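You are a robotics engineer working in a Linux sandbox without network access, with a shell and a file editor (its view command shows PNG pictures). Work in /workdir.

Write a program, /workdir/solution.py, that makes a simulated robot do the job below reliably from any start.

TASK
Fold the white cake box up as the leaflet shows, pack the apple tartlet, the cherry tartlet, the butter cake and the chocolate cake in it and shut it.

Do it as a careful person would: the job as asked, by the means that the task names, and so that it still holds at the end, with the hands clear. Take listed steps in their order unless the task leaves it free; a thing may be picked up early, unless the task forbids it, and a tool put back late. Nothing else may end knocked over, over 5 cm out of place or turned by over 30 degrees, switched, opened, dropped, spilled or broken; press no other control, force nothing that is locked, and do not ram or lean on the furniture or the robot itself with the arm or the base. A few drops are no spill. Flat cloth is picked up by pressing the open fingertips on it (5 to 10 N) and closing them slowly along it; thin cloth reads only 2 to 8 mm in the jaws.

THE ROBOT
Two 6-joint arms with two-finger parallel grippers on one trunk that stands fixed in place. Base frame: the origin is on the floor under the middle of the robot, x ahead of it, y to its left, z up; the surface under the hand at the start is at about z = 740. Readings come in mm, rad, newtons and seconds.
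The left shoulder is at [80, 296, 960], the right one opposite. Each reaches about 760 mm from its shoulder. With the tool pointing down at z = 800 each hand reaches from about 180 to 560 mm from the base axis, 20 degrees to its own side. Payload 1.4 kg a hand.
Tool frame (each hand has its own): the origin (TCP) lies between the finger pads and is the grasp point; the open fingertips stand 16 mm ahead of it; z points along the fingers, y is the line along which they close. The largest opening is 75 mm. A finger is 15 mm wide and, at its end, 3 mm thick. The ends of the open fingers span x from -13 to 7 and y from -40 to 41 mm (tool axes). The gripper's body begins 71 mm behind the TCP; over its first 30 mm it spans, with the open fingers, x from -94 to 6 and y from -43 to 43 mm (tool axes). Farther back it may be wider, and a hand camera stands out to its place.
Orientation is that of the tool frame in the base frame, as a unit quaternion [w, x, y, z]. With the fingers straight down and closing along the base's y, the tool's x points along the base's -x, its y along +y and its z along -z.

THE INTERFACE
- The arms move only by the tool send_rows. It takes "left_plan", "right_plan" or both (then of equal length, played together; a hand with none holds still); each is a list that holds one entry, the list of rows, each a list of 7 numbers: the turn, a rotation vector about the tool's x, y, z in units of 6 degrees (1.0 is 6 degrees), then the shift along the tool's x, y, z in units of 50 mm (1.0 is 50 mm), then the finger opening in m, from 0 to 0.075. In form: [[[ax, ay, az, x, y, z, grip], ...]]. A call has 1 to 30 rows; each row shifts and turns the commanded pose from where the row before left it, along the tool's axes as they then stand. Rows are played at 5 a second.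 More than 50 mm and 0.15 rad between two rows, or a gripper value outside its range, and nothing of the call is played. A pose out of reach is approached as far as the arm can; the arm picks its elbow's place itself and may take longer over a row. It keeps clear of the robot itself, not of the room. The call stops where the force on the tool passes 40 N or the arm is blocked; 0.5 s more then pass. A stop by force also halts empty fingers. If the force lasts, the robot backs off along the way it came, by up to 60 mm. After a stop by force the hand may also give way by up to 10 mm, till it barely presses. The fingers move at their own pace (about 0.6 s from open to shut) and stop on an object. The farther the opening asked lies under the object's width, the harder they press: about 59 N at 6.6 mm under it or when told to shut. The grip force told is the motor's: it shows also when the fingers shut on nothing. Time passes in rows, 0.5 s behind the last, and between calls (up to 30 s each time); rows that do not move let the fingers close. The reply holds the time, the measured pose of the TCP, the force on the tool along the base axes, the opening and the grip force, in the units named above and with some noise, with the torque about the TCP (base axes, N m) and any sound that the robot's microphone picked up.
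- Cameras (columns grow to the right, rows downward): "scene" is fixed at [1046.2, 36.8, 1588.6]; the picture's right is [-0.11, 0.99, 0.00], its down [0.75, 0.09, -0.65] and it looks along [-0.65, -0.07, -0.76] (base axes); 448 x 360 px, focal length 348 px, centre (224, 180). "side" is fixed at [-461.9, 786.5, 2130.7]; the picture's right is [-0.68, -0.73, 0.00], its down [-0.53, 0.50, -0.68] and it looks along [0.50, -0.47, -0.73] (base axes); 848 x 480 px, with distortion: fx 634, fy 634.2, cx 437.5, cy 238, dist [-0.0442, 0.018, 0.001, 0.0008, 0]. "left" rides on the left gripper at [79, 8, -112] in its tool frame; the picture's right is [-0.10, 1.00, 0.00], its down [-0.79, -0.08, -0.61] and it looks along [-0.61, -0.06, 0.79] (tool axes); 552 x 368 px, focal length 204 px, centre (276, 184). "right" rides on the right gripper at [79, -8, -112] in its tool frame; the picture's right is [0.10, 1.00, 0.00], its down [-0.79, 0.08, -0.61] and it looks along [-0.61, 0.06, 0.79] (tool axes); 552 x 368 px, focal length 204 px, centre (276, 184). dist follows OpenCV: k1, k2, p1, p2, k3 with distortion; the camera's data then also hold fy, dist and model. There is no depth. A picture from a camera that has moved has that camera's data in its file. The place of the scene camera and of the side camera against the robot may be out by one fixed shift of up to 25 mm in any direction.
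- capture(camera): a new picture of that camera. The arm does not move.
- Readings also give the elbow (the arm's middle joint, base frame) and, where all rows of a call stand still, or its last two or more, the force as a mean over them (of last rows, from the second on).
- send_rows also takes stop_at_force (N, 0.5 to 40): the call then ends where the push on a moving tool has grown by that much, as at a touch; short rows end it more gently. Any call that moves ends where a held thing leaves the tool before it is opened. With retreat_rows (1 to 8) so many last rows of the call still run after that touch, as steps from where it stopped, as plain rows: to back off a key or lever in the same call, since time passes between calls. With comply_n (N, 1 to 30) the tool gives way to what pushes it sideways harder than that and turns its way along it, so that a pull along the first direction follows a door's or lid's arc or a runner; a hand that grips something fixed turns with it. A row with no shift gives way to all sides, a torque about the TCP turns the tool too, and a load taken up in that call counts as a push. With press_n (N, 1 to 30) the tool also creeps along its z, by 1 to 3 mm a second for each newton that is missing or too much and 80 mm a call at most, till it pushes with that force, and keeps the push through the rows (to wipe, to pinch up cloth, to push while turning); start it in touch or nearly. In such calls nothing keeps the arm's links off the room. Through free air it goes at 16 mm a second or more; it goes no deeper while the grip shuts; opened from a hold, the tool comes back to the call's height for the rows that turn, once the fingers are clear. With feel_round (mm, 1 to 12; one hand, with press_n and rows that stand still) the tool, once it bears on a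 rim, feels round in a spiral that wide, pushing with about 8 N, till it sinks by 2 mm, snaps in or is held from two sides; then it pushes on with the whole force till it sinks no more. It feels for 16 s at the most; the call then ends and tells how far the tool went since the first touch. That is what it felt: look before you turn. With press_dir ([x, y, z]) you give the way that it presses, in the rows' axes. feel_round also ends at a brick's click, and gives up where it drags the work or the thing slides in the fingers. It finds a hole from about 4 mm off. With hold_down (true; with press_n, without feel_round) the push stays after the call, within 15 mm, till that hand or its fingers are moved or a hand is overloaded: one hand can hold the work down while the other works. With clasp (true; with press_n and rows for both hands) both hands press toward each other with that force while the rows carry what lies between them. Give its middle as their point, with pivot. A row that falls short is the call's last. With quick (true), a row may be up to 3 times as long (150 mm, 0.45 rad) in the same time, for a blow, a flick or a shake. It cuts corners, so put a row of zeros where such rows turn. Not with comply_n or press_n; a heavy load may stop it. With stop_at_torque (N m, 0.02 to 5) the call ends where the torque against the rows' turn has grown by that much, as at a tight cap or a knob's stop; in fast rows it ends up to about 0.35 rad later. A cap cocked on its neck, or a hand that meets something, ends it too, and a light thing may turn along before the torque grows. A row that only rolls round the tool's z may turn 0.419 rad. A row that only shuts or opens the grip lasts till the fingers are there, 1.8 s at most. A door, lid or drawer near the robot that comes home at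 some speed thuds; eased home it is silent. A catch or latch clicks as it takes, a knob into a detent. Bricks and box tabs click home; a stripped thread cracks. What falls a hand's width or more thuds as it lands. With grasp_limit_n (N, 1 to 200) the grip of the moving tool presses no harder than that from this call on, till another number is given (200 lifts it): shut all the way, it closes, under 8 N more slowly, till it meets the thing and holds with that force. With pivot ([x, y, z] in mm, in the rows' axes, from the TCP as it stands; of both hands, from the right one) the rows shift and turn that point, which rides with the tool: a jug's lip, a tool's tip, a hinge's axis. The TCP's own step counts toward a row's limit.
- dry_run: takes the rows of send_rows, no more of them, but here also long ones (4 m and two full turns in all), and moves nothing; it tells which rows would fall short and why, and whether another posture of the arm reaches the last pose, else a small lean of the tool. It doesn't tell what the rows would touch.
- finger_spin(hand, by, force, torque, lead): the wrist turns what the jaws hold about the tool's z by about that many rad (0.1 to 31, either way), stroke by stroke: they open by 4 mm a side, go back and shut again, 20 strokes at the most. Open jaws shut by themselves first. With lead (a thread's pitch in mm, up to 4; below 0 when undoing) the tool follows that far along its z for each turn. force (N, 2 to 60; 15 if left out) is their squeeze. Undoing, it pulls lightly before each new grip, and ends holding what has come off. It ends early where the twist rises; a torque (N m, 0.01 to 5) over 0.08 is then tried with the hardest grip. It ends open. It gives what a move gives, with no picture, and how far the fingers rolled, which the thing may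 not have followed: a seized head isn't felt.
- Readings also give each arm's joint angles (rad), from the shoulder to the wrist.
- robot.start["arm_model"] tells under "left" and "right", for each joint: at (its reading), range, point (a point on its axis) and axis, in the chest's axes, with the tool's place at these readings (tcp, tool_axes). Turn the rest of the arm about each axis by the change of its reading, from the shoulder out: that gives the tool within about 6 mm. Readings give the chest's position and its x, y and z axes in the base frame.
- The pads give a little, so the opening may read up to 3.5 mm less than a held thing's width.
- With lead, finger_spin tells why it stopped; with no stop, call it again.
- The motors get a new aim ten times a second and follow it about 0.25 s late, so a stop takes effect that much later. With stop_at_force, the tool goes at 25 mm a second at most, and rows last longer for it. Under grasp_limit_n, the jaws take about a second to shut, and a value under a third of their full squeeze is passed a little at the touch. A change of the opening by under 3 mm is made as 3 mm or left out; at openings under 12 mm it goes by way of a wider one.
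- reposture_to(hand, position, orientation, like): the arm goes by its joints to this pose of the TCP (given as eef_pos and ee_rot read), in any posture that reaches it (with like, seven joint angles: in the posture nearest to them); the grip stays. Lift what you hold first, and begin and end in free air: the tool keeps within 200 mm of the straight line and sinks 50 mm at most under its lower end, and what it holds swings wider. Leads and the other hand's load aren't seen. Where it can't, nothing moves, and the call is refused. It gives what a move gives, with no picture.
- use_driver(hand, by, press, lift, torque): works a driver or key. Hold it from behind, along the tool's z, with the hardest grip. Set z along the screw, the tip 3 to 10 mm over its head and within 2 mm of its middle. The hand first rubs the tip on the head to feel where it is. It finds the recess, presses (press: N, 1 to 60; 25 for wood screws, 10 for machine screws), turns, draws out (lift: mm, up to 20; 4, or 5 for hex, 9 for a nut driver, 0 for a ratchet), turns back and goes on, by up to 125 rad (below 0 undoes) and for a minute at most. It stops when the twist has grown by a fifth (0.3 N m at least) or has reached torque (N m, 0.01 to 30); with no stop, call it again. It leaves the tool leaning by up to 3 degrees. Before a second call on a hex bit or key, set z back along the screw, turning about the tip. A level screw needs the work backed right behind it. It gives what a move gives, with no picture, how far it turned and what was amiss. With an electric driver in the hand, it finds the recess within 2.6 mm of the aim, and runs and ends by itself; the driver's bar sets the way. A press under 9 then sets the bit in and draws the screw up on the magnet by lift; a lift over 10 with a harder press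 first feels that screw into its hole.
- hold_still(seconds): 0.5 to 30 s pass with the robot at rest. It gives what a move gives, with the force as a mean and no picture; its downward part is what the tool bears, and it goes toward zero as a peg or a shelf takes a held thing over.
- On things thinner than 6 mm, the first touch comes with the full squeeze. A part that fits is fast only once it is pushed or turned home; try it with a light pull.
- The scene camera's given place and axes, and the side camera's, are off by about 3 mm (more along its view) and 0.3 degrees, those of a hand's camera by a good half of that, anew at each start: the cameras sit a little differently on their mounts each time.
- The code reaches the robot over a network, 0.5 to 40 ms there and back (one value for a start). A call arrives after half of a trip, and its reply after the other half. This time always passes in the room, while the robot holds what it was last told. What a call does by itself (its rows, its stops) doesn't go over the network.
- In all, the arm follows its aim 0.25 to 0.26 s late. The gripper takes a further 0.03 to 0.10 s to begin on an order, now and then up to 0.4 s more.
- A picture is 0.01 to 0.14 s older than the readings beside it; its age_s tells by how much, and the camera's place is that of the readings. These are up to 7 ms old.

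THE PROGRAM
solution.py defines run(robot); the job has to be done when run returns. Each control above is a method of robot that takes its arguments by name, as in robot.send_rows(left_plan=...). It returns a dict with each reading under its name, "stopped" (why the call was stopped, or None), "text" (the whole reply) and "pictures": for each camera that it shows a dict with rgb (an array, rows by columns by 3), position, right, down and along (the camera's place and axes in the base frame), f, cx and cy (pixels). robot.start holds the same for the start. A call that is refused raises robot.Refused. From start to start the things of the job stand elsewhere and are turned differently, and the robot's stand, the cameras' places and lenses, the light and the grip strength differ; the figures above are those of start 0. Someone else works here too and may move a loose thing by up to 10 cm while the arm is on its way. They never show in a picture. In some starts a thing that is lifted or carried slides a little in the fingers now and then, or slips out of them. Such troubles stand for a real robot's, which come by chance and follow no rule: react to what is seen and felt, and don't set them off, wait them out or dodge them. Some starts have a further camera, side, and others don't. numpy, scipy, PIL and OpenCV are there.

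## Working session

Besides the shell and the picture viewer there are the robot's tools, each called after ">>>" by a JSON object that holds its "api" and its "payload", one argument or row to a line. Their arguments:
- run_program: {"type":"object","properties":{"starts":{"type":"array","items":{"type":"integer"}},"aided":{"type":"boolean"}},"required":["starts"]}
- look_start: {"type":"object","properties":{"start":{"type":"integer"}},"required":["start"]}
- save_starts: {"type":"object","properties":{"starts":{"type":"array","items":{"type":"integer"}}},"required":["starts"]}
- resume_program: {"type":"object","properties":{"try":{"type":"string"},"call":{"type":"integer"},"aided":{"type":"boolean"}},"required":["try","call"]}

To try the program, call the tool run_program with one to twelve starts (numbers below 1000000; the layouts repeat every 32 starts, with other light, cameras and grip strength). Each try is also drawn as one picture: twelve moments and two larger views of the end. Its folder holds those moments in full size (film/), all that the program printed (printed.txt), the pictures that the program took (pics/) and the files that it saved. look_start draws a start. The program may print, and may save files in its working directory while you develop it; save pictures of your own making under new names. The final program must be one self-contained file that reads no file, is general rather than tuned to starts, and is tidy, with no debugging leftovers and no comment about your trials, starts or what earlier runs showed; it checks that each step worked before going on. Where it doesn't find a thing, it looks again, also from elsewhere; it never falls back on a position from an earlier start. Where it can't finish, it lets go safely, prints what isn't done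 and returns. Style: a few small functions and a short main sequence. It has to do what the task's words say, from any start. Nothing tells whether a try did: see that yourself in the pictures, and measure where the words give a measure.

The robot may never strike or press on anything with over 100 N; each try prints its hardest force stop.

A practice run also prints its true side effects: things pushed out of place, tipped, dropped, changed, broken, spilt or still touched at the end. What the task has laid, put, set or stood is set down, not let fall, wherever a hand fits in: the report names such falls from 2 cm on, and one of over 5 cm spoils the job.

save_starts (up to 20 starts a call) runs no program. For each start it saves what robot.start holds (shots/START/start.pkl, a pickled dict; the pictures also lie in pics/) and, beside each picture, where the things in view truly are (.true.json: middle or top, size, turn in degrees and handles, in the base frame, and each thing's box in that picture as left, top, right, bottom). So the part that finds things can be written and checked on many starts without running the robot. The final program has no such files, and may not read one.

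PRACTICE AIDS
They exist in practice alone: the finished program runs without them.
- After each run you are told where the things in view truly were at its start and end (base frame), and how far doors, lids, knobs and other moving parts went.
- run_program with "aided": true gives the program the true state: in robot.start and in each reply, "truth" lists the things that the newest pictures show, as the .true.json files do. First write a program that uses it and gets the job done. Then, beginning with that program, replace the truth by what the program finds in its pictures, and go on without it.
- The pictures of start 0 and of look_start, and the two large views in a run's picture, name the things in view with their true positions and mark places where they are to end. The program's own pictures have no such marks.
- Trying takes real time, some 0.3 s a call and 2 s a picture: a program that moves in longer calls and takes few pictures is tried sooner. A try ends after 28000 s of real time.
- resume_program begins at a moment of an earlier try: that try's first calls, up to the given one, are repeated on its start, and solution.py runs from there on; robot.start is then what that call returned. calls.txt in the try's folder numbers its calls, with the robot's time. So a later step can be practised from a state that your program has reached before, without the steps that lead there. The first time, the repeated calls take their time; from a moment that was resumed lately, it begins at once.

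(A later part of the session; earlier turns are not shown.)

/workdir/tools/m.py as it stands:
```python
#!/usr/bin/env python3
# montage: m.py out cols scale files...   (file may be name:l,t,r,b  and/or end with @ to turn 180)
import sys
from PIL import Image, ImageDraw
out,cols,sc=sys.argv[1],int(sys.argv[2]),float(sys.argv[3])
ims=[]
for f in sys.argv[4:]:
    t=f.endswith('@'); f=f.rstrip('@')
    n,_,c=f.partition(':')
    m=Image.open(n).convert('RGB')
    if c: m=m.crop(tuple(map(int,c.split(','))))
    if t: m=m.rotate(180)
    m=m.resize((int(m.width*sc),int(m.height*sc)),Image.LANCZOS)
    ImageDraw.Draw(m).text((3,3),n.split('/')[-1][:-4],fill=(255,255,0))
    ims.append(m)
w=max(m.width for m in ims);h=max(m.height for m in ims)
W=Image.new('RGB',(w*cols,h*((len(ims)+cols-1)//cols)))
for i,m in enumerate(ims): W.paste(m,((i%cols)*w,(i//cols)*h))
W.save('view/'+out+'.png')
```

```bash
cd /workdir && ls runs/046_start20/pics | grep png | sed -n '/^48[0-9]/,/^54/p' | tr '\n' ' '; ls runs/046_start20/film | head -20 | tr '\n' ' '; for s in 20 5; do echo; grep -v "^SAVED\|RESYNC" runs/046_start$s/log.txt | sed -e 's/ oF \[[^]]*\]//' -e 's/ \(fro\|inn\|lfe\|rfe\|ls\|rs\|top\|lbe\|rbe\)=[0-9.]*//g' | cut -c1-190 | awk '/STEP shut/{p++} p==1' | tail -n +$([ $s = 20 ] && echo 19 || echo 7); done
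```

```text
483_right.png 485_right.png 487_right.png 489_right.png 491_right.png 493_right.png 494_right.png 496_right.png 498_right.png 501_right.png 503_right.png 505_right.png 507_right.png 509_right.png 510_right.png 512_right.png 514_right.png 517_right.png 522_left.png 525_right.png 528_right.png 531_right.png 534_right.png 535_right.png 537_right.png 539_right.png 550_left.png 554_right.png 556_right.png 558_right.png 560_right.png 562_right.png 564_right.png 566_right.png 568_right.png 570_right.png 572_right.png 574_right.png 577_right.png 581_right.png 588_right.png 590_right.png 593_right.png 596_left.png 598_left.png 600_left.png 602_right.png 604_right.png 613_left.png 622_right.png 624_right.png 626_right.png 628_left.png 630_left.png 632_left.png 634_left.png 636_right.png 639_right.png 643_right.png 645_right.png 647_right.png 649_right.png 653_left.png 00_0s.png 01_46s.png 02_89s.png 03_127s.png 04_187s.png 05_274s.png 06_387s.png 07_540s.png 08_749s.png 09_880s.png 10_1036s.png 11_1197s.png 
 517 flap off [-3.5  1.  -0.2] [0.2 0.7 0.5] F [-0.3 -2.6  0.6] w 0.0 36.5 | [462.  -5. 741.  -1.   0.] bac=90.6 fla=58.6 lid=55.1 rw=98.9
 519 flap off [-3.3  0.9  2.5] [0.  0.5 0.4] F [ 0.5 -2.5  0.8] w 0.0 36.7 | [463.  -5. 741.  -1.   0.] bac=90.6 fla=61.4 lid=56.9 rw=98.9
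 521 out off [-2.1  2.7 -0.9] [ 0.4  0.4 -0.2] F [ 1.2  0.6 -0.7] w 0.0 37.0 | [463.  -8. 741.  -1.   0.] bac=90.5 fla=41.8 lid=64.1 rw=98.9
 524 home off [ -0.4 -20.8  -3.2] [-2.8  2.4 -2.4] F [ -4.3 -10.   18.3] w 0.0 36.3 | [465.  -3. 741.   0.   0.] bac=84.5 fla=74.9 lid=71.2 rw=98.9
 528 shut off [2.9 0.6 1.8] [-0.4 -0.1 -0.4] F [ 0.4 -0.5 -0.8] w 0.0 36.1 | [467.   9. 741.   1.   0.] bac=85.6 fla=50.9 lw=97.9 lid=52.5 rw=98.9
  look534 149 173 393 [-3.1 -4.  -4.  -0.1 -1.5  1.3] lid:29.8/37.8 back:57.6/None 
  look536 113 141 205 [-0.  -1.2 -0.5  0.1  0.1 -0.3]  
  look542 184 197 260 [-0.9  1.4  2.8 -0.   0.1 -0.1] lid:50.1/49.6 back:49.8/50.2 
  look544 76 86 234 [-8.8 -0.4 -4.1  0.1 -0.6 -0.6]  BELIED
survey [461.6  15.6   1.6] [467.   9. 741.   0.   0.] low 1 tall 5

plan shut the lid ('left', 0.0) ('right', 2.5)
  look476 144 153 194 [-1.8 -2.2 -1.5  0.2 -0.   0.1]  
 478 holding off [-1.  -1.3  0.9] [-0.5  0.1 -0.2] F [ 0.4 -0.3 11.3] w 0.0 46.2 | [468.  -4. 741.  -1.   0.] bac=38.8
 486 over 4.3 off [-0.9 -0.8 11.1] [-1.3  0.3 -0.1] F [-1.   3.7  7.5] w 70.3 0.1 | [468.  -4. 741.  -1.   0.] bac=90.6 fla=53.2 lid=45.9
 490 touch off [-2.1 -2.3  2.4] [ 0.2 -0.   0. ] F [-0.1 -0.   0.4] w 0.0 46.6 | [467.  -6. 741.  -1.   0.] bac=90.6 fla=53.2 lw=97.1 lid=50.9 rw=97.8
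 492 flap off [-2.3 -1.3 -2. ] [-0.2  0.2 -0.3] F [ 0.1 -0.7 -0.5] w 0.0 45.8 | [467.  -6. 741.  -1.   0.] bac=90.6 fla=53.3 lw=97.1 lid=51.4 rw=97.8
 494 flap off [-6.6  0.4 -6.8] [-0.5  1.3  0.1] F [-1.  -0.6  0.2] w 0.0 46.3 | [467.  -6. 741.  -1.   0.] bac=90.6 fla=53.6 lw=97.1 lid=51.4 rw=97.8
 496 flap off [-5.2 -0.4 -4.6] [-0.1  1.  -0.2] F [-1.4 -2.4  0.5] w 0.0 46.0 | [467.  -6. 741.  -1.   0.] bac=90.6 fla=63.6 lid=50.8 rw=97.8
 498 flap off [-3.9  2.3  0.4] [0.5 0.2 0. ] F [-1.7 -3.5  0.1] w 0.0 45.9 | [468.  -9. 741.  -1.   0.] bac=90.6 fla=82.4 lid=46.4 rw=97.8
 500 flap off [-3.9  2.2 -0.1] [0.5 0.3 0. ] F [-2.5 -4.  -0.5] w 0.0 46.6 | [468.  -9. 741.  -1.   0.] bac=90.6 fla=82.6 lid=46.4 rw=97.8
 502 flap off [-3.9  4.6  2.9] [0.8 0.1 0.2] F [ 0.5 -2.3  0.3] w 0.0 46.1 | [468.  -9. 741.  -1.   0.] bac=90.5 fla=86.2 lid=47.9
 504 flap off [-3.8  4.1  2.7] [0.7 0.3 0.5] F [-0.2 -3.  -0.1] w 0.0 46.0 | [468.  -9. 741.  -1.   0.] bac=90.6 fla=90.2 lid=52.8
 506 flap off [-3.6  3.4  2.7] [0.7 0.4 0.5] F [ 0.4 -1.8 -0.1] w 0.0 46.2 | [468.  -9. 741.  -1.   0.] bac=90.6 fla=91.6 lid=56.3
 508 flap off [-3.3  2.6  3.2] [0.8 0.1 0.5] F [ 0.2 -2.5  1.1] w 0.0 45.9 | [468.  -9. 741.  -1.   0.] bac=90.5 fla=92.5 lid=59.7
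 510 out off [-2.   0.4  1.2] [ 0.7  0.4 -0.1] F [1.2 0.5 0.4] w 0.0 45.9 | [468. -19. 741.  -1.   0.] bac=87.9 fla=53.6 lid=68.6
 513 home off [-3.2 -8.2 -3.5] [-2.6  1.2 -0.9] F [-2.1 -3.3 15.1] w 0.0 45.6 | [468. -12. 741.  -1.   0.] bac=85.4 fla=-14.2 lid=76.1
 517 shut off [-0.8  0.1  2.4] [ 0.1 -0.1 -0.4] F [ 0.4  0.5 -1.3] w 0.0 46.2 | [468. -12. 741.  -1.   0.] bac=76.2 fla=1.8 lw=96.8 lid=53.3 rw=97.7
  look523 137 183 348 [ 6.9  4.1  4.5 -0.1 -0.5  0.6] lid:3.7/40.0 back:71.7/None 
  look525 125 157 205 [ 0.2  0.9  2.1 -0.1  0.2 -0.4]  
  look530 170 182 252 [-2.3  0.6  1.   0.  -0.2  0.2] lid:5.8/40.0 back:74.9/50.2 BELIED
  look530 157 181 251 [-0.8  2.2  2.8  0.  -0.1  0.1] lid:6.4/40.0 back:74.5/50.2 BELIED
  look530 204 208 416 [16.1 -5.4 -5.6 -0.1 -1.7  1.5] lid:-6.0/40.0 back:1.3/50.2 
  look532 175 183 286 [-0.4 -0.4 -0.3  0.1  0.3 -0.2]  
survey [ 757.3 -198.1  170.1] [468. -12. 741.  -1.   0.] low 2 tall 3
```

```bash
cd /workdir && P=runs/046_start20; python3 tools/m.py out 2 1.0 $P/pics/550_left.png $P/pics/554_right.png $P/pics/572_right.png $P/film/10_1036s.png; grep -n "over\|flap\|touch\|home\|out " runs/041_start20/log.txt | sed -e 's/ oF \[[^]]*\]//' -e 's/ \(fro\|inn\|lfe\|rfe\|ls\|rs\|top\|lbe\|rbe\)=[0-9.]*//g' | cut -c1-190 | tail -16
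```

```text
6: 419 over off [-0.5 -1.4  3.3] [-0.7  0.1  0. ] F [-0.3  1.5  2.9] w 70.4 0.8 | [395.  -7. 741.  -1.   0.] bac=90.6 fla=52.8 lw=102.1 lid=54.4 rw=95.7
7: 422 at flap off [1.2 1.6 0.9] [ 0.4 -0.2  0.2] F [ 0.2 -1.  -1.2] w 0.0 37.8 | [395.  -7. 741.  -1.   0.] bac=90.6 fla=52.8 lw=102.1 lid=54.7 rw=95.7
8: 424 touch off [-1.   2.7 -0.2] [0.  0.2 0.3] F [ 0.5 -1.   1. ] w 0.0 38.1 | [395.  -7. 741.  -1.   0.] bac=90.6 fla=52.8 lw=102.1 lid=54.8 rw=95.7
10: 426 flap off [-1.7  0.  -1.2] [-0.1  0.7 -0.2] F [ 0.8 -1.4  1.3] w 0.0 38.5 | [394.  -7. 741.  -1.   0.] bac=90.5 fla=64.6 lw=102.1 lid=56.9 rw=95.7
12: 428 flap off [-2.  -0.  -1.5] [-0.5  0.5 -0.1] F [ 0.3 -2.   1.6] w 0.0 38.6 | [394.  -7. 741.  -1.   0.] bac=89.8 fla=80.8 lw=102.1 lid=58.4 rw=95.7
14: 430 flap off [-2.5  0.5 -2.3] [-0.4  0.5 -0. ] F [ 0.8 -3.3  1. ] w 0.0 38.1 | [394.  -7. 741.  -1.   0.] bac=88.6 fla=93.0 lw=102.1 lid=60.2 rw=95.7
16: 432 flap off [-3.7  4.4  0.2] [0.4 0.1 0.6] F [-0.5 -5.2  0.3] w 0.0 37.9 | [394.  -7. 741.  -1.   0.] bac=88.8 fla=112.3 lw=102.1 lid=60.2 rw=95.7
18: 434 flap off [-3.3  4.3  0.1] [0.3 0.1 0.4] F [-0.5 -3.1  1.1] w 0.0 38.4 | [394.  -7. 741.  -1.   0.] bac=88.8 fla=112.5 lw=102.1 lid=60.2 rw=95.7
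20: 436 flap off [-2.8  6.3  0.5] [0.2 0.4 0.5] F [-0.6 -2.9  0.2] w 0.0 38.4 | [394.  -7. 741.  -1.   0.] bac=89.9 fla=117.3 lw=102.1 lid=61.2 rw=95.7
22: 438 flap off [-2.1  5.8  1.8] [ 0.4 -0.2  0.8] F [ 0.  -2.   0.7] w 0.0 38.8 | [394.  -7. 741.  -1.   0.] bac=90.6 fla=117.2 lw=102.1 lid=64.9 rw=95.7
24: 440 flap off [-1.9  4.8  1.5] [ 0.3 -0.   0.6] F [-0.1 -2.2  0. ] w 0.0 37.8 | [394.  -7. 741.  -1.   0.] bac=90.6 fla=115.6 lw=102.1 lid=68.3 rw=95.7
26: 442 flap off [-3.2  4.4  1.2] [0.1 0.3 0.9] F [ 0.6 -0.1  0.7] w 0.0 37.4 | [394.  -7. 741.  -1.   0.] bac=90.6 fla=115.2 lw=102.1 lid=72.1 rw=95.7
28: 444 out off [-0.9  4.3  0.6] [ 0.2 -0.1  0.5] F [ 1.3  0.8 -0.6] w 0.0 38.0 | [394. -10. 741.  -1.   0.] bac=86.3 fla=92.0 lw=102.1 lid=81.7 rw=95.7
29: 447 home off [-6.2 -4.2 -5.9] [-2.6  1.3 -0.5] F [-3.3 -3.3 16.9] w 0.0 38.2 | [394. -10. 741.  -2.   0.] bac=87.8 fla=84.7 lw=101.9 lid=93.7 rw=95.7
```

View /workdir/view/out.png

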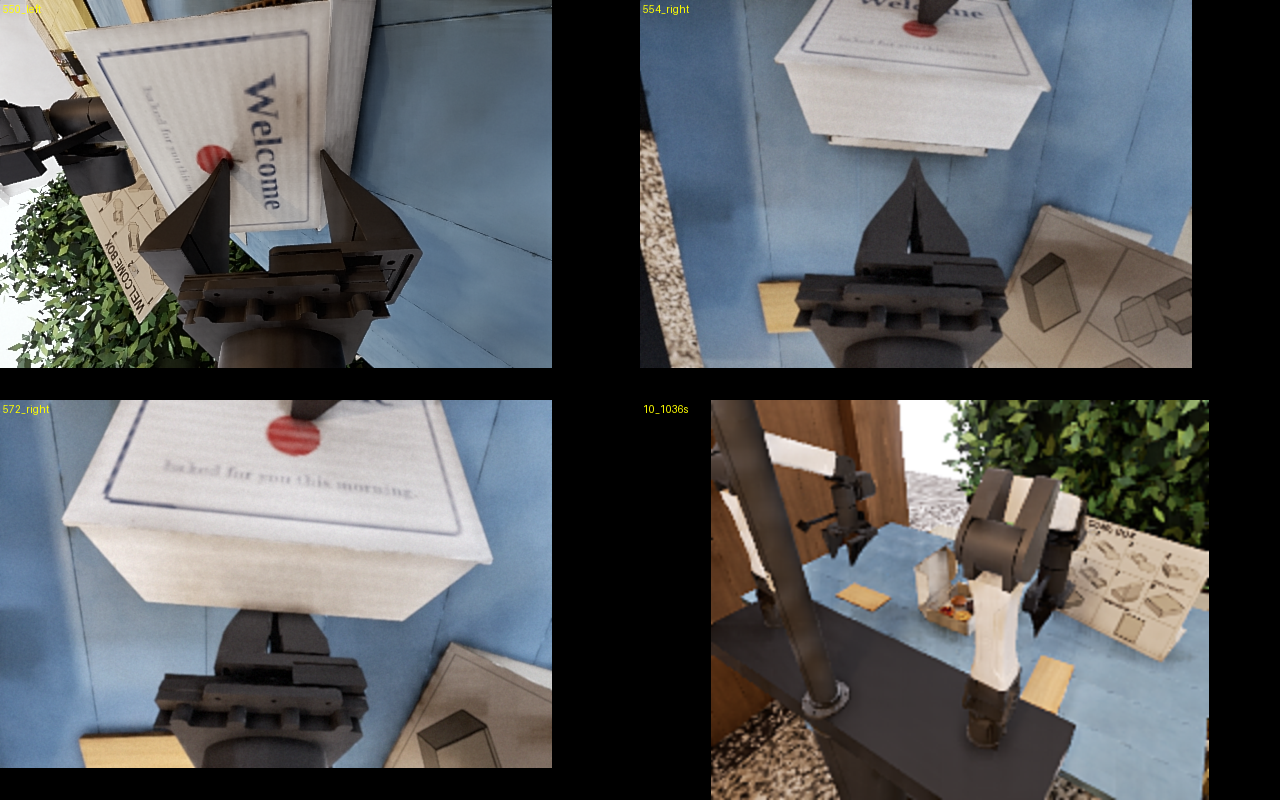

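```bash
cd /workdir && grep -n "flaps = \|down = \|lids = " dev/src_ctx7/*.py dev/src_ctx6/*.py | cut -c1-220; F='s/ oF \[[^]]*\]//'; echo == 13; grep -v "^SAVED\|RESYNC" runs/046_start13/log.txt | awk '/STEP bend/{p++} p==1||p==2' | grep -v "look\|survey" | cut -c1-210; echo == 26;  grep -v "^SAVED\|RESYNC" runs/046_start26/log.txt | awk '/STEP roll/{p++} p==1' | sed -e 's/ \(ls\|rs\|lbe\|rbe\)=[0-9.]*//g' | cut -c1-220 | head -14; echo == 20; grep -v "^SAVED\|RESYNC" runs/046_start20/log.txt | awk '/STEP roll/{p++} /STEP pry/{p=0} p==1' | sed -e 's/ \(ls\|rs\|lbe\|rbe\)=[0-9.]*//g' | cut -c1-220 | tail -8
```

```text
dev/src_ctx7/g_ops.py:83:    down = [pose(up * Z) @ T for up in (35, 25, 16, 9, 4, 1)]
dev/src_ctx7/g_ops.py:197:    down = path[:12:-1]
dev/src_ctx7/g_ops.py:456:    lids = sweep({'lid': 0, **rig.angles}, {'back': 90, 'lid': 8}, {'lid': 57}, step=4)
dev/src_ctx7/g_ops.py:457:    flaps = sweep(lids[-1], {'back': 85, 'lid': 64, 'flap': 103}, step=4)
dev/src_ctx7/g_ops.py:458:    down = sweep(flaps[-1], {'lid': 81, 'flap': 102}, step=2)
dev/src_ctx7/g_ops.py:471:    k, style, rest, lids, flaps, down = rig.tmp
dev/src_ctx7/g_ops.py:472:    flaps = sweep(lids[-1], {'back': 85, 'lid': 64, 'flap': 103}, step=4)
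dev/src_ctx7/g_ops.py:473:    down = sweep(flaps[-1], {'lid': 81, 'flap': 102}, step=2)
dev/src_ctx6/f_ops.py:83:    down = [pose(up * Z) @ T for up in (35, 25, 16, 9, 4, 1)]
dev/src_ctx6/f_ops.py:222:    down = path[:12:-1]
dev/src_ctx6/f_ops.py:480:    lids = sweep({'lid': 0, **rig.angles}, {'back': 90, 'lid': 8}, {'lid': 57}, step=4)
dev/src_ctx6/f_ops.py:481:    flaps = sweep(lids[-1], {'back': 85, 'lid': 64, 'flap': 103}, step=4)
dev/src_ctx6/f_ops.py:482:    down = sweep(flaps[-1], {'lid': 81, 'flap': 102}, step=2)
dev/src_ctx6/f_ops.py:495:    k, style, rest, lids, flaps, down = rig.tmp
dev/src_ctx6/f_ops.py:496:    flaps = sweep(lids[-1], {'back': 85, 'lid': 64, 'flap': 103}, step=4)
dev/src_ctx6/f_ops.py:497:    down = sweep(flaps[-1], {'lid': 81, 'flap': 102}, step=2)
== 13
STEP bend right side 124.4
plan bend the right side ('right', 4.8) ('left', np.float64(4.7))
 66 edge off [-11.8  -6.1  -1.5] [-1.2  1.3  0.7] F [ 2.9 -2.8  0.3] w 44.9 0.8 oF [ 0.5 -1.3 22.3] | [462.   6. 741. -60.   0.] ls=10.3 rs=31.2
 74 bent 3.4 off [ 31.6  -2.6 -19.5] [-0.9 -6.2 -1.4] F [7.  0.6 4.4] w 45.1 2.7 oF [-0.7 -0.6 23.4] | [463.  11. 741. -57.   0.] ls=10.3 rs=69.5
 79 set off [1.1 2.7 3.2] [ 0.6 -0.7  0. ] F [-0.7 -1.2 -0.4] w 44.5 0.0 oF [ 2.3  0.2 -0.5] | [462.  12. 742. -57.   0.] ls=10.3 rs=39.3
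TROUBLE the right side is not seen to stay up
STEP bend right side 235.3
plan bend the right side ('right', 4.0) ('left', np.float64(5.4))
 109 edge off [-37.1  -7.8  -3.6] [-2.9  5.7  0.2] F [ 0.5 -0.4  0. ] w 44.5 0.0 oF [-0.7  0.3 21.8] | [462.  12. 741. -57.   0.] ls=10.3 rs=39.3
 116 bent 0.2 off [-2.3 -0.7  0.4] [-0.3  0.6 -0.1] F [ 0.6  0.2 -0.3] w 44.5 0.2 oF [-0.2 -0.3 22.9] | [462.  12. 741. -57.   0.] ls=10.3 rs=39.3
 121 set off [-0.2  3.1  3.7] [0.7 0.3 0. ] F [-0.  -1.2 -0.3] w 44.5 0.0 oF [-0.5 -0.2  0.1] | [462.  12. 742. -57.   0.] ls=10.3 rs=39.3
TROUBLE the right side is not seen to stay up
== 26
STEP roll_over inner 436.9
plan roll the front wall over ('left', 0.0) ('right', np.float64(2.8))
  look211 52 59 184 [ 0.  -0.1  1.  -0.6 -0.3  1. ]  
  look214 50 59 187 [ 2.2  1.   0.9  0.  -0.1  0.2] front:21.7/19.4 
 215 behind off [ 0.2 -1.2 -0.3] [-0.1 -0.4  0.2] F [-0.5  0.1  0.2] w 12.1 0.2 oF [ 1.   0.  16.1] | [ 337.   30.  741. -169.    0.] fro=19.4 rfe=90.9
 218 rolled off [ 1.   0.5 -3.8] [ 0.1 -0.   0.6] F [0.3 1.3 5.8] w 48.0 1.2 oF [ 0.3  0.1 16.7] | [ 337.   30.  741. -169.    0.] fro=85.2 inn=21.0 lfe=90.0 rfe=89.3 top=92.0
 220 down off [-0.5  0.5 -4.1] [0.3 0.3 0.4] F [-1.2 -2.3  1. ] w 36.3 2.4 oF [ 0.4  0.6 18. ] | [ 337.   30.  741. -169.    0.] fro=89.7 inn=45.7 lfe=90.1 rfe=89.8 top=97.3
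 222 squeezed off [-1.4 -0.6 -3.4] [-0.   0.6  0.1] F [-1.5  0.8 -2.7] w 8.6 44.0 oF [-0.2  1.3 15.1] | [ 337.   30.  741. -169.    0.] fro=89.9 inn=109.0 lfe=89.6 rfe=89.6 top=71.2
  look224 79 100 198 [-1.6 -0.6 -0.5  0.   0.1  0.1]  
 226 pressed off [ 0.5 -7.2 -8.9] [-1.7  0.3 -0.1] F [-0.  -1.2 27.5] w 0.0 36.5 oF [-0.6 -0.9 14.1] | [ 337.   30.  741. -169.    0.] fro=89.7 inn=108.3 lfe=89.6 rfe=89.6 top=69.7
 231 locked 0 off [-1.6 -3.6  1. ] [-0.6  0.5  0. ] F [ 0.2 -0.7 -1.7] w 0.0 37.0 oF [ 0.   0.2 -0.7] | [ 337.   30.  742. -169.    0.] fro=51.4 inn=63.3 lfe=88.2 rfe=88.2 top=52.5
TROUBLE the tabs did not click home
  look237 175 197 289 [-3.6 -1.6  0.   0.1  0.6 -0.5] front:46.1/51.4 top:77.8/52.5 inner:85.5/63.3 
  look239 110 111 121 [ 1.8 -1.  -0.4  0.1 -0.   0.2]  
== 20
  look232 93 117 238 [-1.4  1.5  0.9 -0.   0.1 -0.1] front:18.2/18.3 
 233 behind off [-1.2 -3.6 -2.1] [-0.9  0.5 -0.2] F [-0.  -0.9  0.8] w 12.1 0.2 oF [ 0.5  1.4 16.3] | [399. -26. 741. -41.   0.] fro=18.3 lfe=89.9 rfe=87.7
 236 rolled off [ 1.7  0.3 -5.6] [ 0.  -0.8 -0.6] F [0.3 3.9 3.4] w 48.0 1.1 oF [ 0.7  0.2 16.6] | [399. -25. 741. -41.   0.] fro=87.1 inn=23.4 lfe=89.7 rfe=89.7 top=95.2
 238 down off [ 1.6  0.3 -1.6] [-0.2 -0.3 -0.6] F [-0.5 -2.9  6.3] w 36.3 1.1 oF [ 1.1  0.3 17. ] | [399. -25. 741. -41.   0.] fro=89.6 inn=49.0 lfe=90.1 rfe=89.9 top=97.2
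 240 squeezed off [ 1.8  1.1 -0.7] [ 0.1 -0.4 -0.4] F [-0.5 -0.9  0.7] w 8.8 32.2 oF [ 1.4  1.3 15.8] | [399. -25. 741. -41.   0.] fro=90.2 inn=108.2 lfe=89.7 rfe=89.7 top=72.0
  look242 137 168 263 [ 0.2 -1.1 -0.5 -0.  -0.  -0.5]  
 244 pressed off [ 1.4 -8.4 -9.8] [-2.  -0.8 -0. ] F [-0.2 -0.4 27.6] w 0.0 38.9 oF [ 0.6  0.9 15.2] | [399. -25. 741. -41.   0.] fro=89.5 inn=97.8 lfe=89.6 rfe=89.6 top=81.2 heard=click, click
 249 locked 2 off [ 1.3  1.7 -3.2] [-0.2 -0.3 -0.3] F [-0.4 -0.2 -0.2] w 0.0 38.6 oF [ 0.8 -0.8 -1.4] | [398. -25. 742. -41.   0.] fro=89.5 inn=97.7 lfe=89.6 rfe=89.6 top=81.4
```

```bash
cd /workdir && for s in 20 5 26; do grep -v "^SAVED\|RESYNC" runs/046_start$s/log.txt | awk '/^STEP/{p=($2=="bend")} p' | grep "edge\|bent\|set\|side:\|wing:" | sed -e 's/ \(fro\|inn\|lfe\|rfe\|top\|lbe\|rbe\|bac\)=[-0-9.]*//g' -e 's/ oF \[[^]]*\]//' -e 's/\] \[[^]]*\] F/] F/' -e 's/ w [0-9. ]*|/ |/' -e 's/^  look.*\]//' | cut -c1-150; done;  grep "side:" runs/046_start13/log.txt | cut -c1-120
```

```text
 63 edge off [-2.6  0.1 -1.2] F [ 5.9 -1.7  0.2] | [ 402.   39.  741. -104.    0.] ls=10.8 rs=18.9
 71 bent 10.0 off [7.6 2.3 3.1] F [ 4.9 -0.9 11.7] | [ 403.   39.  741. -103.    0.] ls=10.8 rs=142.8
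 76 set off [ 0.6 -0.3  0.8] F [ 0.1 -1.3 -1.3] | [ 402.   40.  742. -103.    0.] ls=10.8 rs=85.9
 right side:87.3/85.9 
 85 edge off [ 1.6 -0.5  3.9] F [-7.6 -1.4  4.5] | [ 402.   40.  741. -103.    0.] ls=10.9 rs=85.9
 93 bent 10.4 off [-2.3  2.9  7.4] F [-3.4 -2.1 15.8] | [ 404.   36.  741. -105.    0.] ls=144.5 rs=85.9
 98 set off [ 2.2  0.1 -2. ] F [ 0.2  0.7 -0.4] | [ 403.   36.  742. -105.    0.] ls=87.1 rs=85.9
 left side:88.8/87.1 
 298 edge off [-3.  -1.3  0.5] F [ 6.7 -2.2  3.9] | [335.  -7. 742. -92.   0.] ls=88.8 lw=7.5 rs=88.8 rw=15.0
 306 bent 2.5 off [ 1.5 -1.1 -2.7] F [ 1.2 -2.2  3.2] | [336.  -7. 742. -92.   0.] ls=88.8 lw=7.5 rs=88.8 rw=166.0
 311 set off [ 0.  -2.5 -6. ] F [ 0.  -0.6 -1. ] | [334.  -7. 742. -92.   0.] ls=88.8 lw=7.5 rs=88.8 rw=99.0
 right wing:92.3/99.0 
 320 edge off [ 2.5 -1.7  2.5] F [-7.6 -0.9  4.7] | [334.  -7. 742. -92.   0.] ls=88.8 lw=6.9 rs=88.8 rw=99.0
 328 bent 3.5 off [ 3.   1.7 -0.1] F [-1.3  0.1  5.1] | [337.  -4. 742. -94.   0.] ls=88.8 lw=163.6 rs=88.8 rw=99.0
 333 set off [ 2.6 -3.5 -7.1] F [ 0.  -0.2 -0.3] | [336.  -4. 742. -94.   0.] ls=88.8 lw=98.1 rs=88.8 rw=99.0
 left wing:90.8/98.1 
 60 edge off [-2.1 -1.5  0.3] F [ 6.2 -1.3  0.9] | [ 401.   22.  741. -111.    0.] ls=11.2 rs=13.8
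 68 bent 11.3 off [1.4 0.3 7.1] F [ 5.   0.2 12.1] | [ 402.   23.  741. -109.    0.] ls=11.2 rs=145.4
 73 set off [ 1.5 -2.1  0.6] F [ 1.1 -0.6 -1.2] | [ 402.   23.  742. -109.    0.] ls=11.2 rs=89.2
 right side:89.8/89.2 
 83 edge off [3.2 0.2 1.8] F [-6.   1.8  3.1] | [ 402.   23.  741. -109.    0.] ls=14.1 rs=89.2
 91 bent 8.4 off [-4.9  1.7  4.6] F [-3.5  2.3 11.3] | [ 403.   21.  741. -111.    0.] ls=140.2 rs=89.2
 96 set off [ 0.9 -4.1 -3.6] F [-0.4 -1.1 -0.9] | [ 402.   20.  742. -111.    0.] ls=84.0 rs=89.2
 left side:87.7/84.0 
 291 edge off [-3.  -5.5  1.4] F [ 6.3 -0.8  2.6] | [338.  -8. 742. -90.   0.] ls=88.8 lw=8.4 rs=90.0 rw=12.6
 299 bent 3.6 off [-3.6  0.5 -0.6] F [ 0.2 -1.1  3.4] | [342. -13. 742. -87.   0.] ls=88.8 lw=8.4 rs=90.0 rw=164.1
 304 set off [ 0.7 -0.7 -1.6] F [-0.1 -0.1 -1.2] | [340. -13. 742. -87.   0.] ls=88.8 lw=8.4 rs=90.0 rw=97.9
 right wing:90.5/97.9 
 314 edge off [ 2.9 -0.8  1.3] F [-8.3 -4.6  2.5] | [340. -13. 742. -87.   0.] ls=88.8 lw=8.5 rs=90.0 rw=97.9
 322 bent 3.7 off [ 3.8  3.  -0.8] F [-0.   2.5  3.5] | [342. -11. 742. -88.   0.] ls=88.8 lw=162.4 rs=90.0 rw=97.9
 327 set off [ 0.7 -2.  -3.4] F [-0.4  0.  -0.7] | [340. -11. 742. -88.   0.] ls=88.7 lw=97.2 rs=90.0 rw=97.8
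 left wing:85.6/97.2 
 62 edge off [-6.7 -6.8 -0.8] F [ 7.7 -3.   5.9] | [355.  46. 741. 158.   0.] ls=11.9 rs=14.7
 70 bent 8.6 off [ 2.  -4.7  6.9] F [ 6.4 -4.6 19.3] | [356.  46. 741. 158.   0.] ls=11.9 rs=145.2
 75 set off [ 2.3 -0.6  0.3] F [-0.2  0.5 -1. ] | [356.  46. 742. 158.   0.] ls=11.9 rs=86.0
 right side:87.5/86.0 
 84 edge off [ 2.7  4.7 -1.3] F [-6.6  1.1  0.4] | [356.  46. 741. 158.   0.] ls=12.6 rs=86.0
 92 bent 7.3 off [-7.   4.8  5.1] F [-4.2  3.6 12.4] | [356.  46. 741. 158.   0.] ls=144.7 rs=86.0
 97 set off [ 1.8  0.8 -1.2] F [-0.9 -0.5 -0.6] | [355.  46. 742. 158.   0.] ls=86.6 rs=86.0
 left side:84.3/86.6 
  look39 191 193 277 [-1.1 -0.4  0.9  0.1  0.2 -0.1] right side:11.6/12.5 
  look56 192 218 265 [-3.1  2.3  2.3  0.3  0.9 -0.6] left side:8.0/10.3 
  look80 125 126 241 [ 3.  -5.6 -6.7 -1.1 -2.4  1.5] right side:88.0/39.3 
  look89 254 258 287 [ 3.4 -0.9 -1.   0.1 -0.8  0.6] right side:43.1/39.3 
  look97 259 271 297 [-0.6  1.2  2.8 -0.1  0.4 -0.2] right side:59.5/39.3 
  look122 104 107 363 [ 2.6 -1.5  0.6 -0.2 -0.   0. ] right side:88.0/39.3 
  look130 259 261 287 [-0.4 -0.6 -0.6  0.   0.  -0.2] right side:43.7/39.3 
  look137 264 268 284 [-0.4  1.3  2.6 -0.1  0.5 -0.1] right side:58.6/39.3 
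  look162 103 107 361 [ 2.  -1.5  0.1 -0.1 -0.2  0.1] right side:88.0/39.3 
  look170 260 261 285 [-0.9  0.5  0.3 -0.1  0.1 -0.2] right side:43.3/39.3 
  look177 262 267 284 [-0.8  1.1  2.3 -0.1  0.3 -0. ] right side:58.6/39.3 
  look203 109 111 368 [ 1.6 -1.5 -0.  -0.1 -0.2  0.1] right side:88.0/38.8 
  look212 254 256 282 [-0.3 -0.1  0.2  0.1  0.1 -0.2] right side:42.5/38.8 
  look219 267 272 289 [-0.1  1.2  2.1 -0.1  0.3 -0. ] right side:58.9/38.8 
  look244 108 110 364 [ 2.1 -1.   0.4 -0.1 -0.1  0.1] right side:88.0/38.8 
  look253 255 258 284 [-1.  -0.5 -0.1  0.1  0.1 -0.2] right side:43.1/38.8 
  look260 261 267 285 [-0.2  1.2  2.1 -0.1  0.3 -0.1] right side:58.9/38.8 
```

```bash
cd /workdir && grep "SAVED" runs/046_start20/log.txt | tr '\n' ';' | sed 's/SAVED//g;s/at call//g'; echo; sed -n '474,478p' runs/046_start20/calls.txt | cut -c1-150; grep -B1 "SAVED 17" runs/046_start5/log.txt; grep "SAVED 10" runs/046_start26/log.txt;  grep "SAVED 03" runs/046_start13/log.txt; du -sh runs; df -h /workdir | tail -1
```

```text
 01  25; 02  39; 03  54; 04  77; 05  99; 06  117; 07  136; 08  155; 09  185; 10  214; 11  249; 12  274; 13  290; 14  312; 15  334; 16  383; 17  473; 18  546; 19  579;
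474 953.0 s send_rows
475 954.9 s send_rows
476 954.9 s capture
477 956.7 s send_rows
478 958.2 s send_rows
STEP shut lid 958.2
SAVED 17 at call 465
SAVED 10 at call 208
SAVED 03 at call 56
1.3G	runs
/dev/vda        252G  2.9G   79G   4% /
```

```bash
cd /workdir && wc -l src/* && cat tools/b2.sh && ls tools dev
```

```text
  128 src/a_geo.py
   74 src/b_box.py
  163 src/c_arm.py
  161 src/d_vis.py
  106 src/dbg.py
  229 src/e_rig.py
   81 src/f_find.py
  199 src/g_plan.py
  202 src/h_fold.py
   93 src/i_pack.py
  104 src/j_shut.py
   49 src/k_main.py
 1589 total
#!/bin/bash
cd /workdir; cat src/[a-k]_*.py src/dbg.py "$@" > solution.py; python3 -c "import solution"
dev:
base.py
core.py
dbg.py
e1.py
e2.py
e3.py
e4.py
e5.py
e6.py
e7.py
e8.py
f1.py
f2.py
f3.py
f4.py
f5.py
f6.py
f_ops_old1.py
f_ops_old2.py
f_ops_old3.py
g1.py
g10.py
g11.py
g2.py
g3.py
g4.py
g5.py
g6.py
g7.py
g8.py
g9.py
h1.py
h2.py
kin.py
main.py
none.py
rig.py
src_ctx6
src_ctx7
src_ctx8
vis.py
vis2.py

tools:
L
S
an1.py
an2.py
an3.py
an4.py
an5.py
an6.py
b.sh
b2.sh
beam.py
cakes.py
cakeviews.py
chartall.py
col.py
dry.py
fitcol.py
fitcol2.py
fitcol3.py
geom.py
m.py
map1.py
map2.py
map3.py
maps.py
mapx.py
ortho.py
pair.py
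plan1.py
reach.py
summ.py
t1.py
t2.py
t3.py
t4.py
t5.py
top.py
util.py
```

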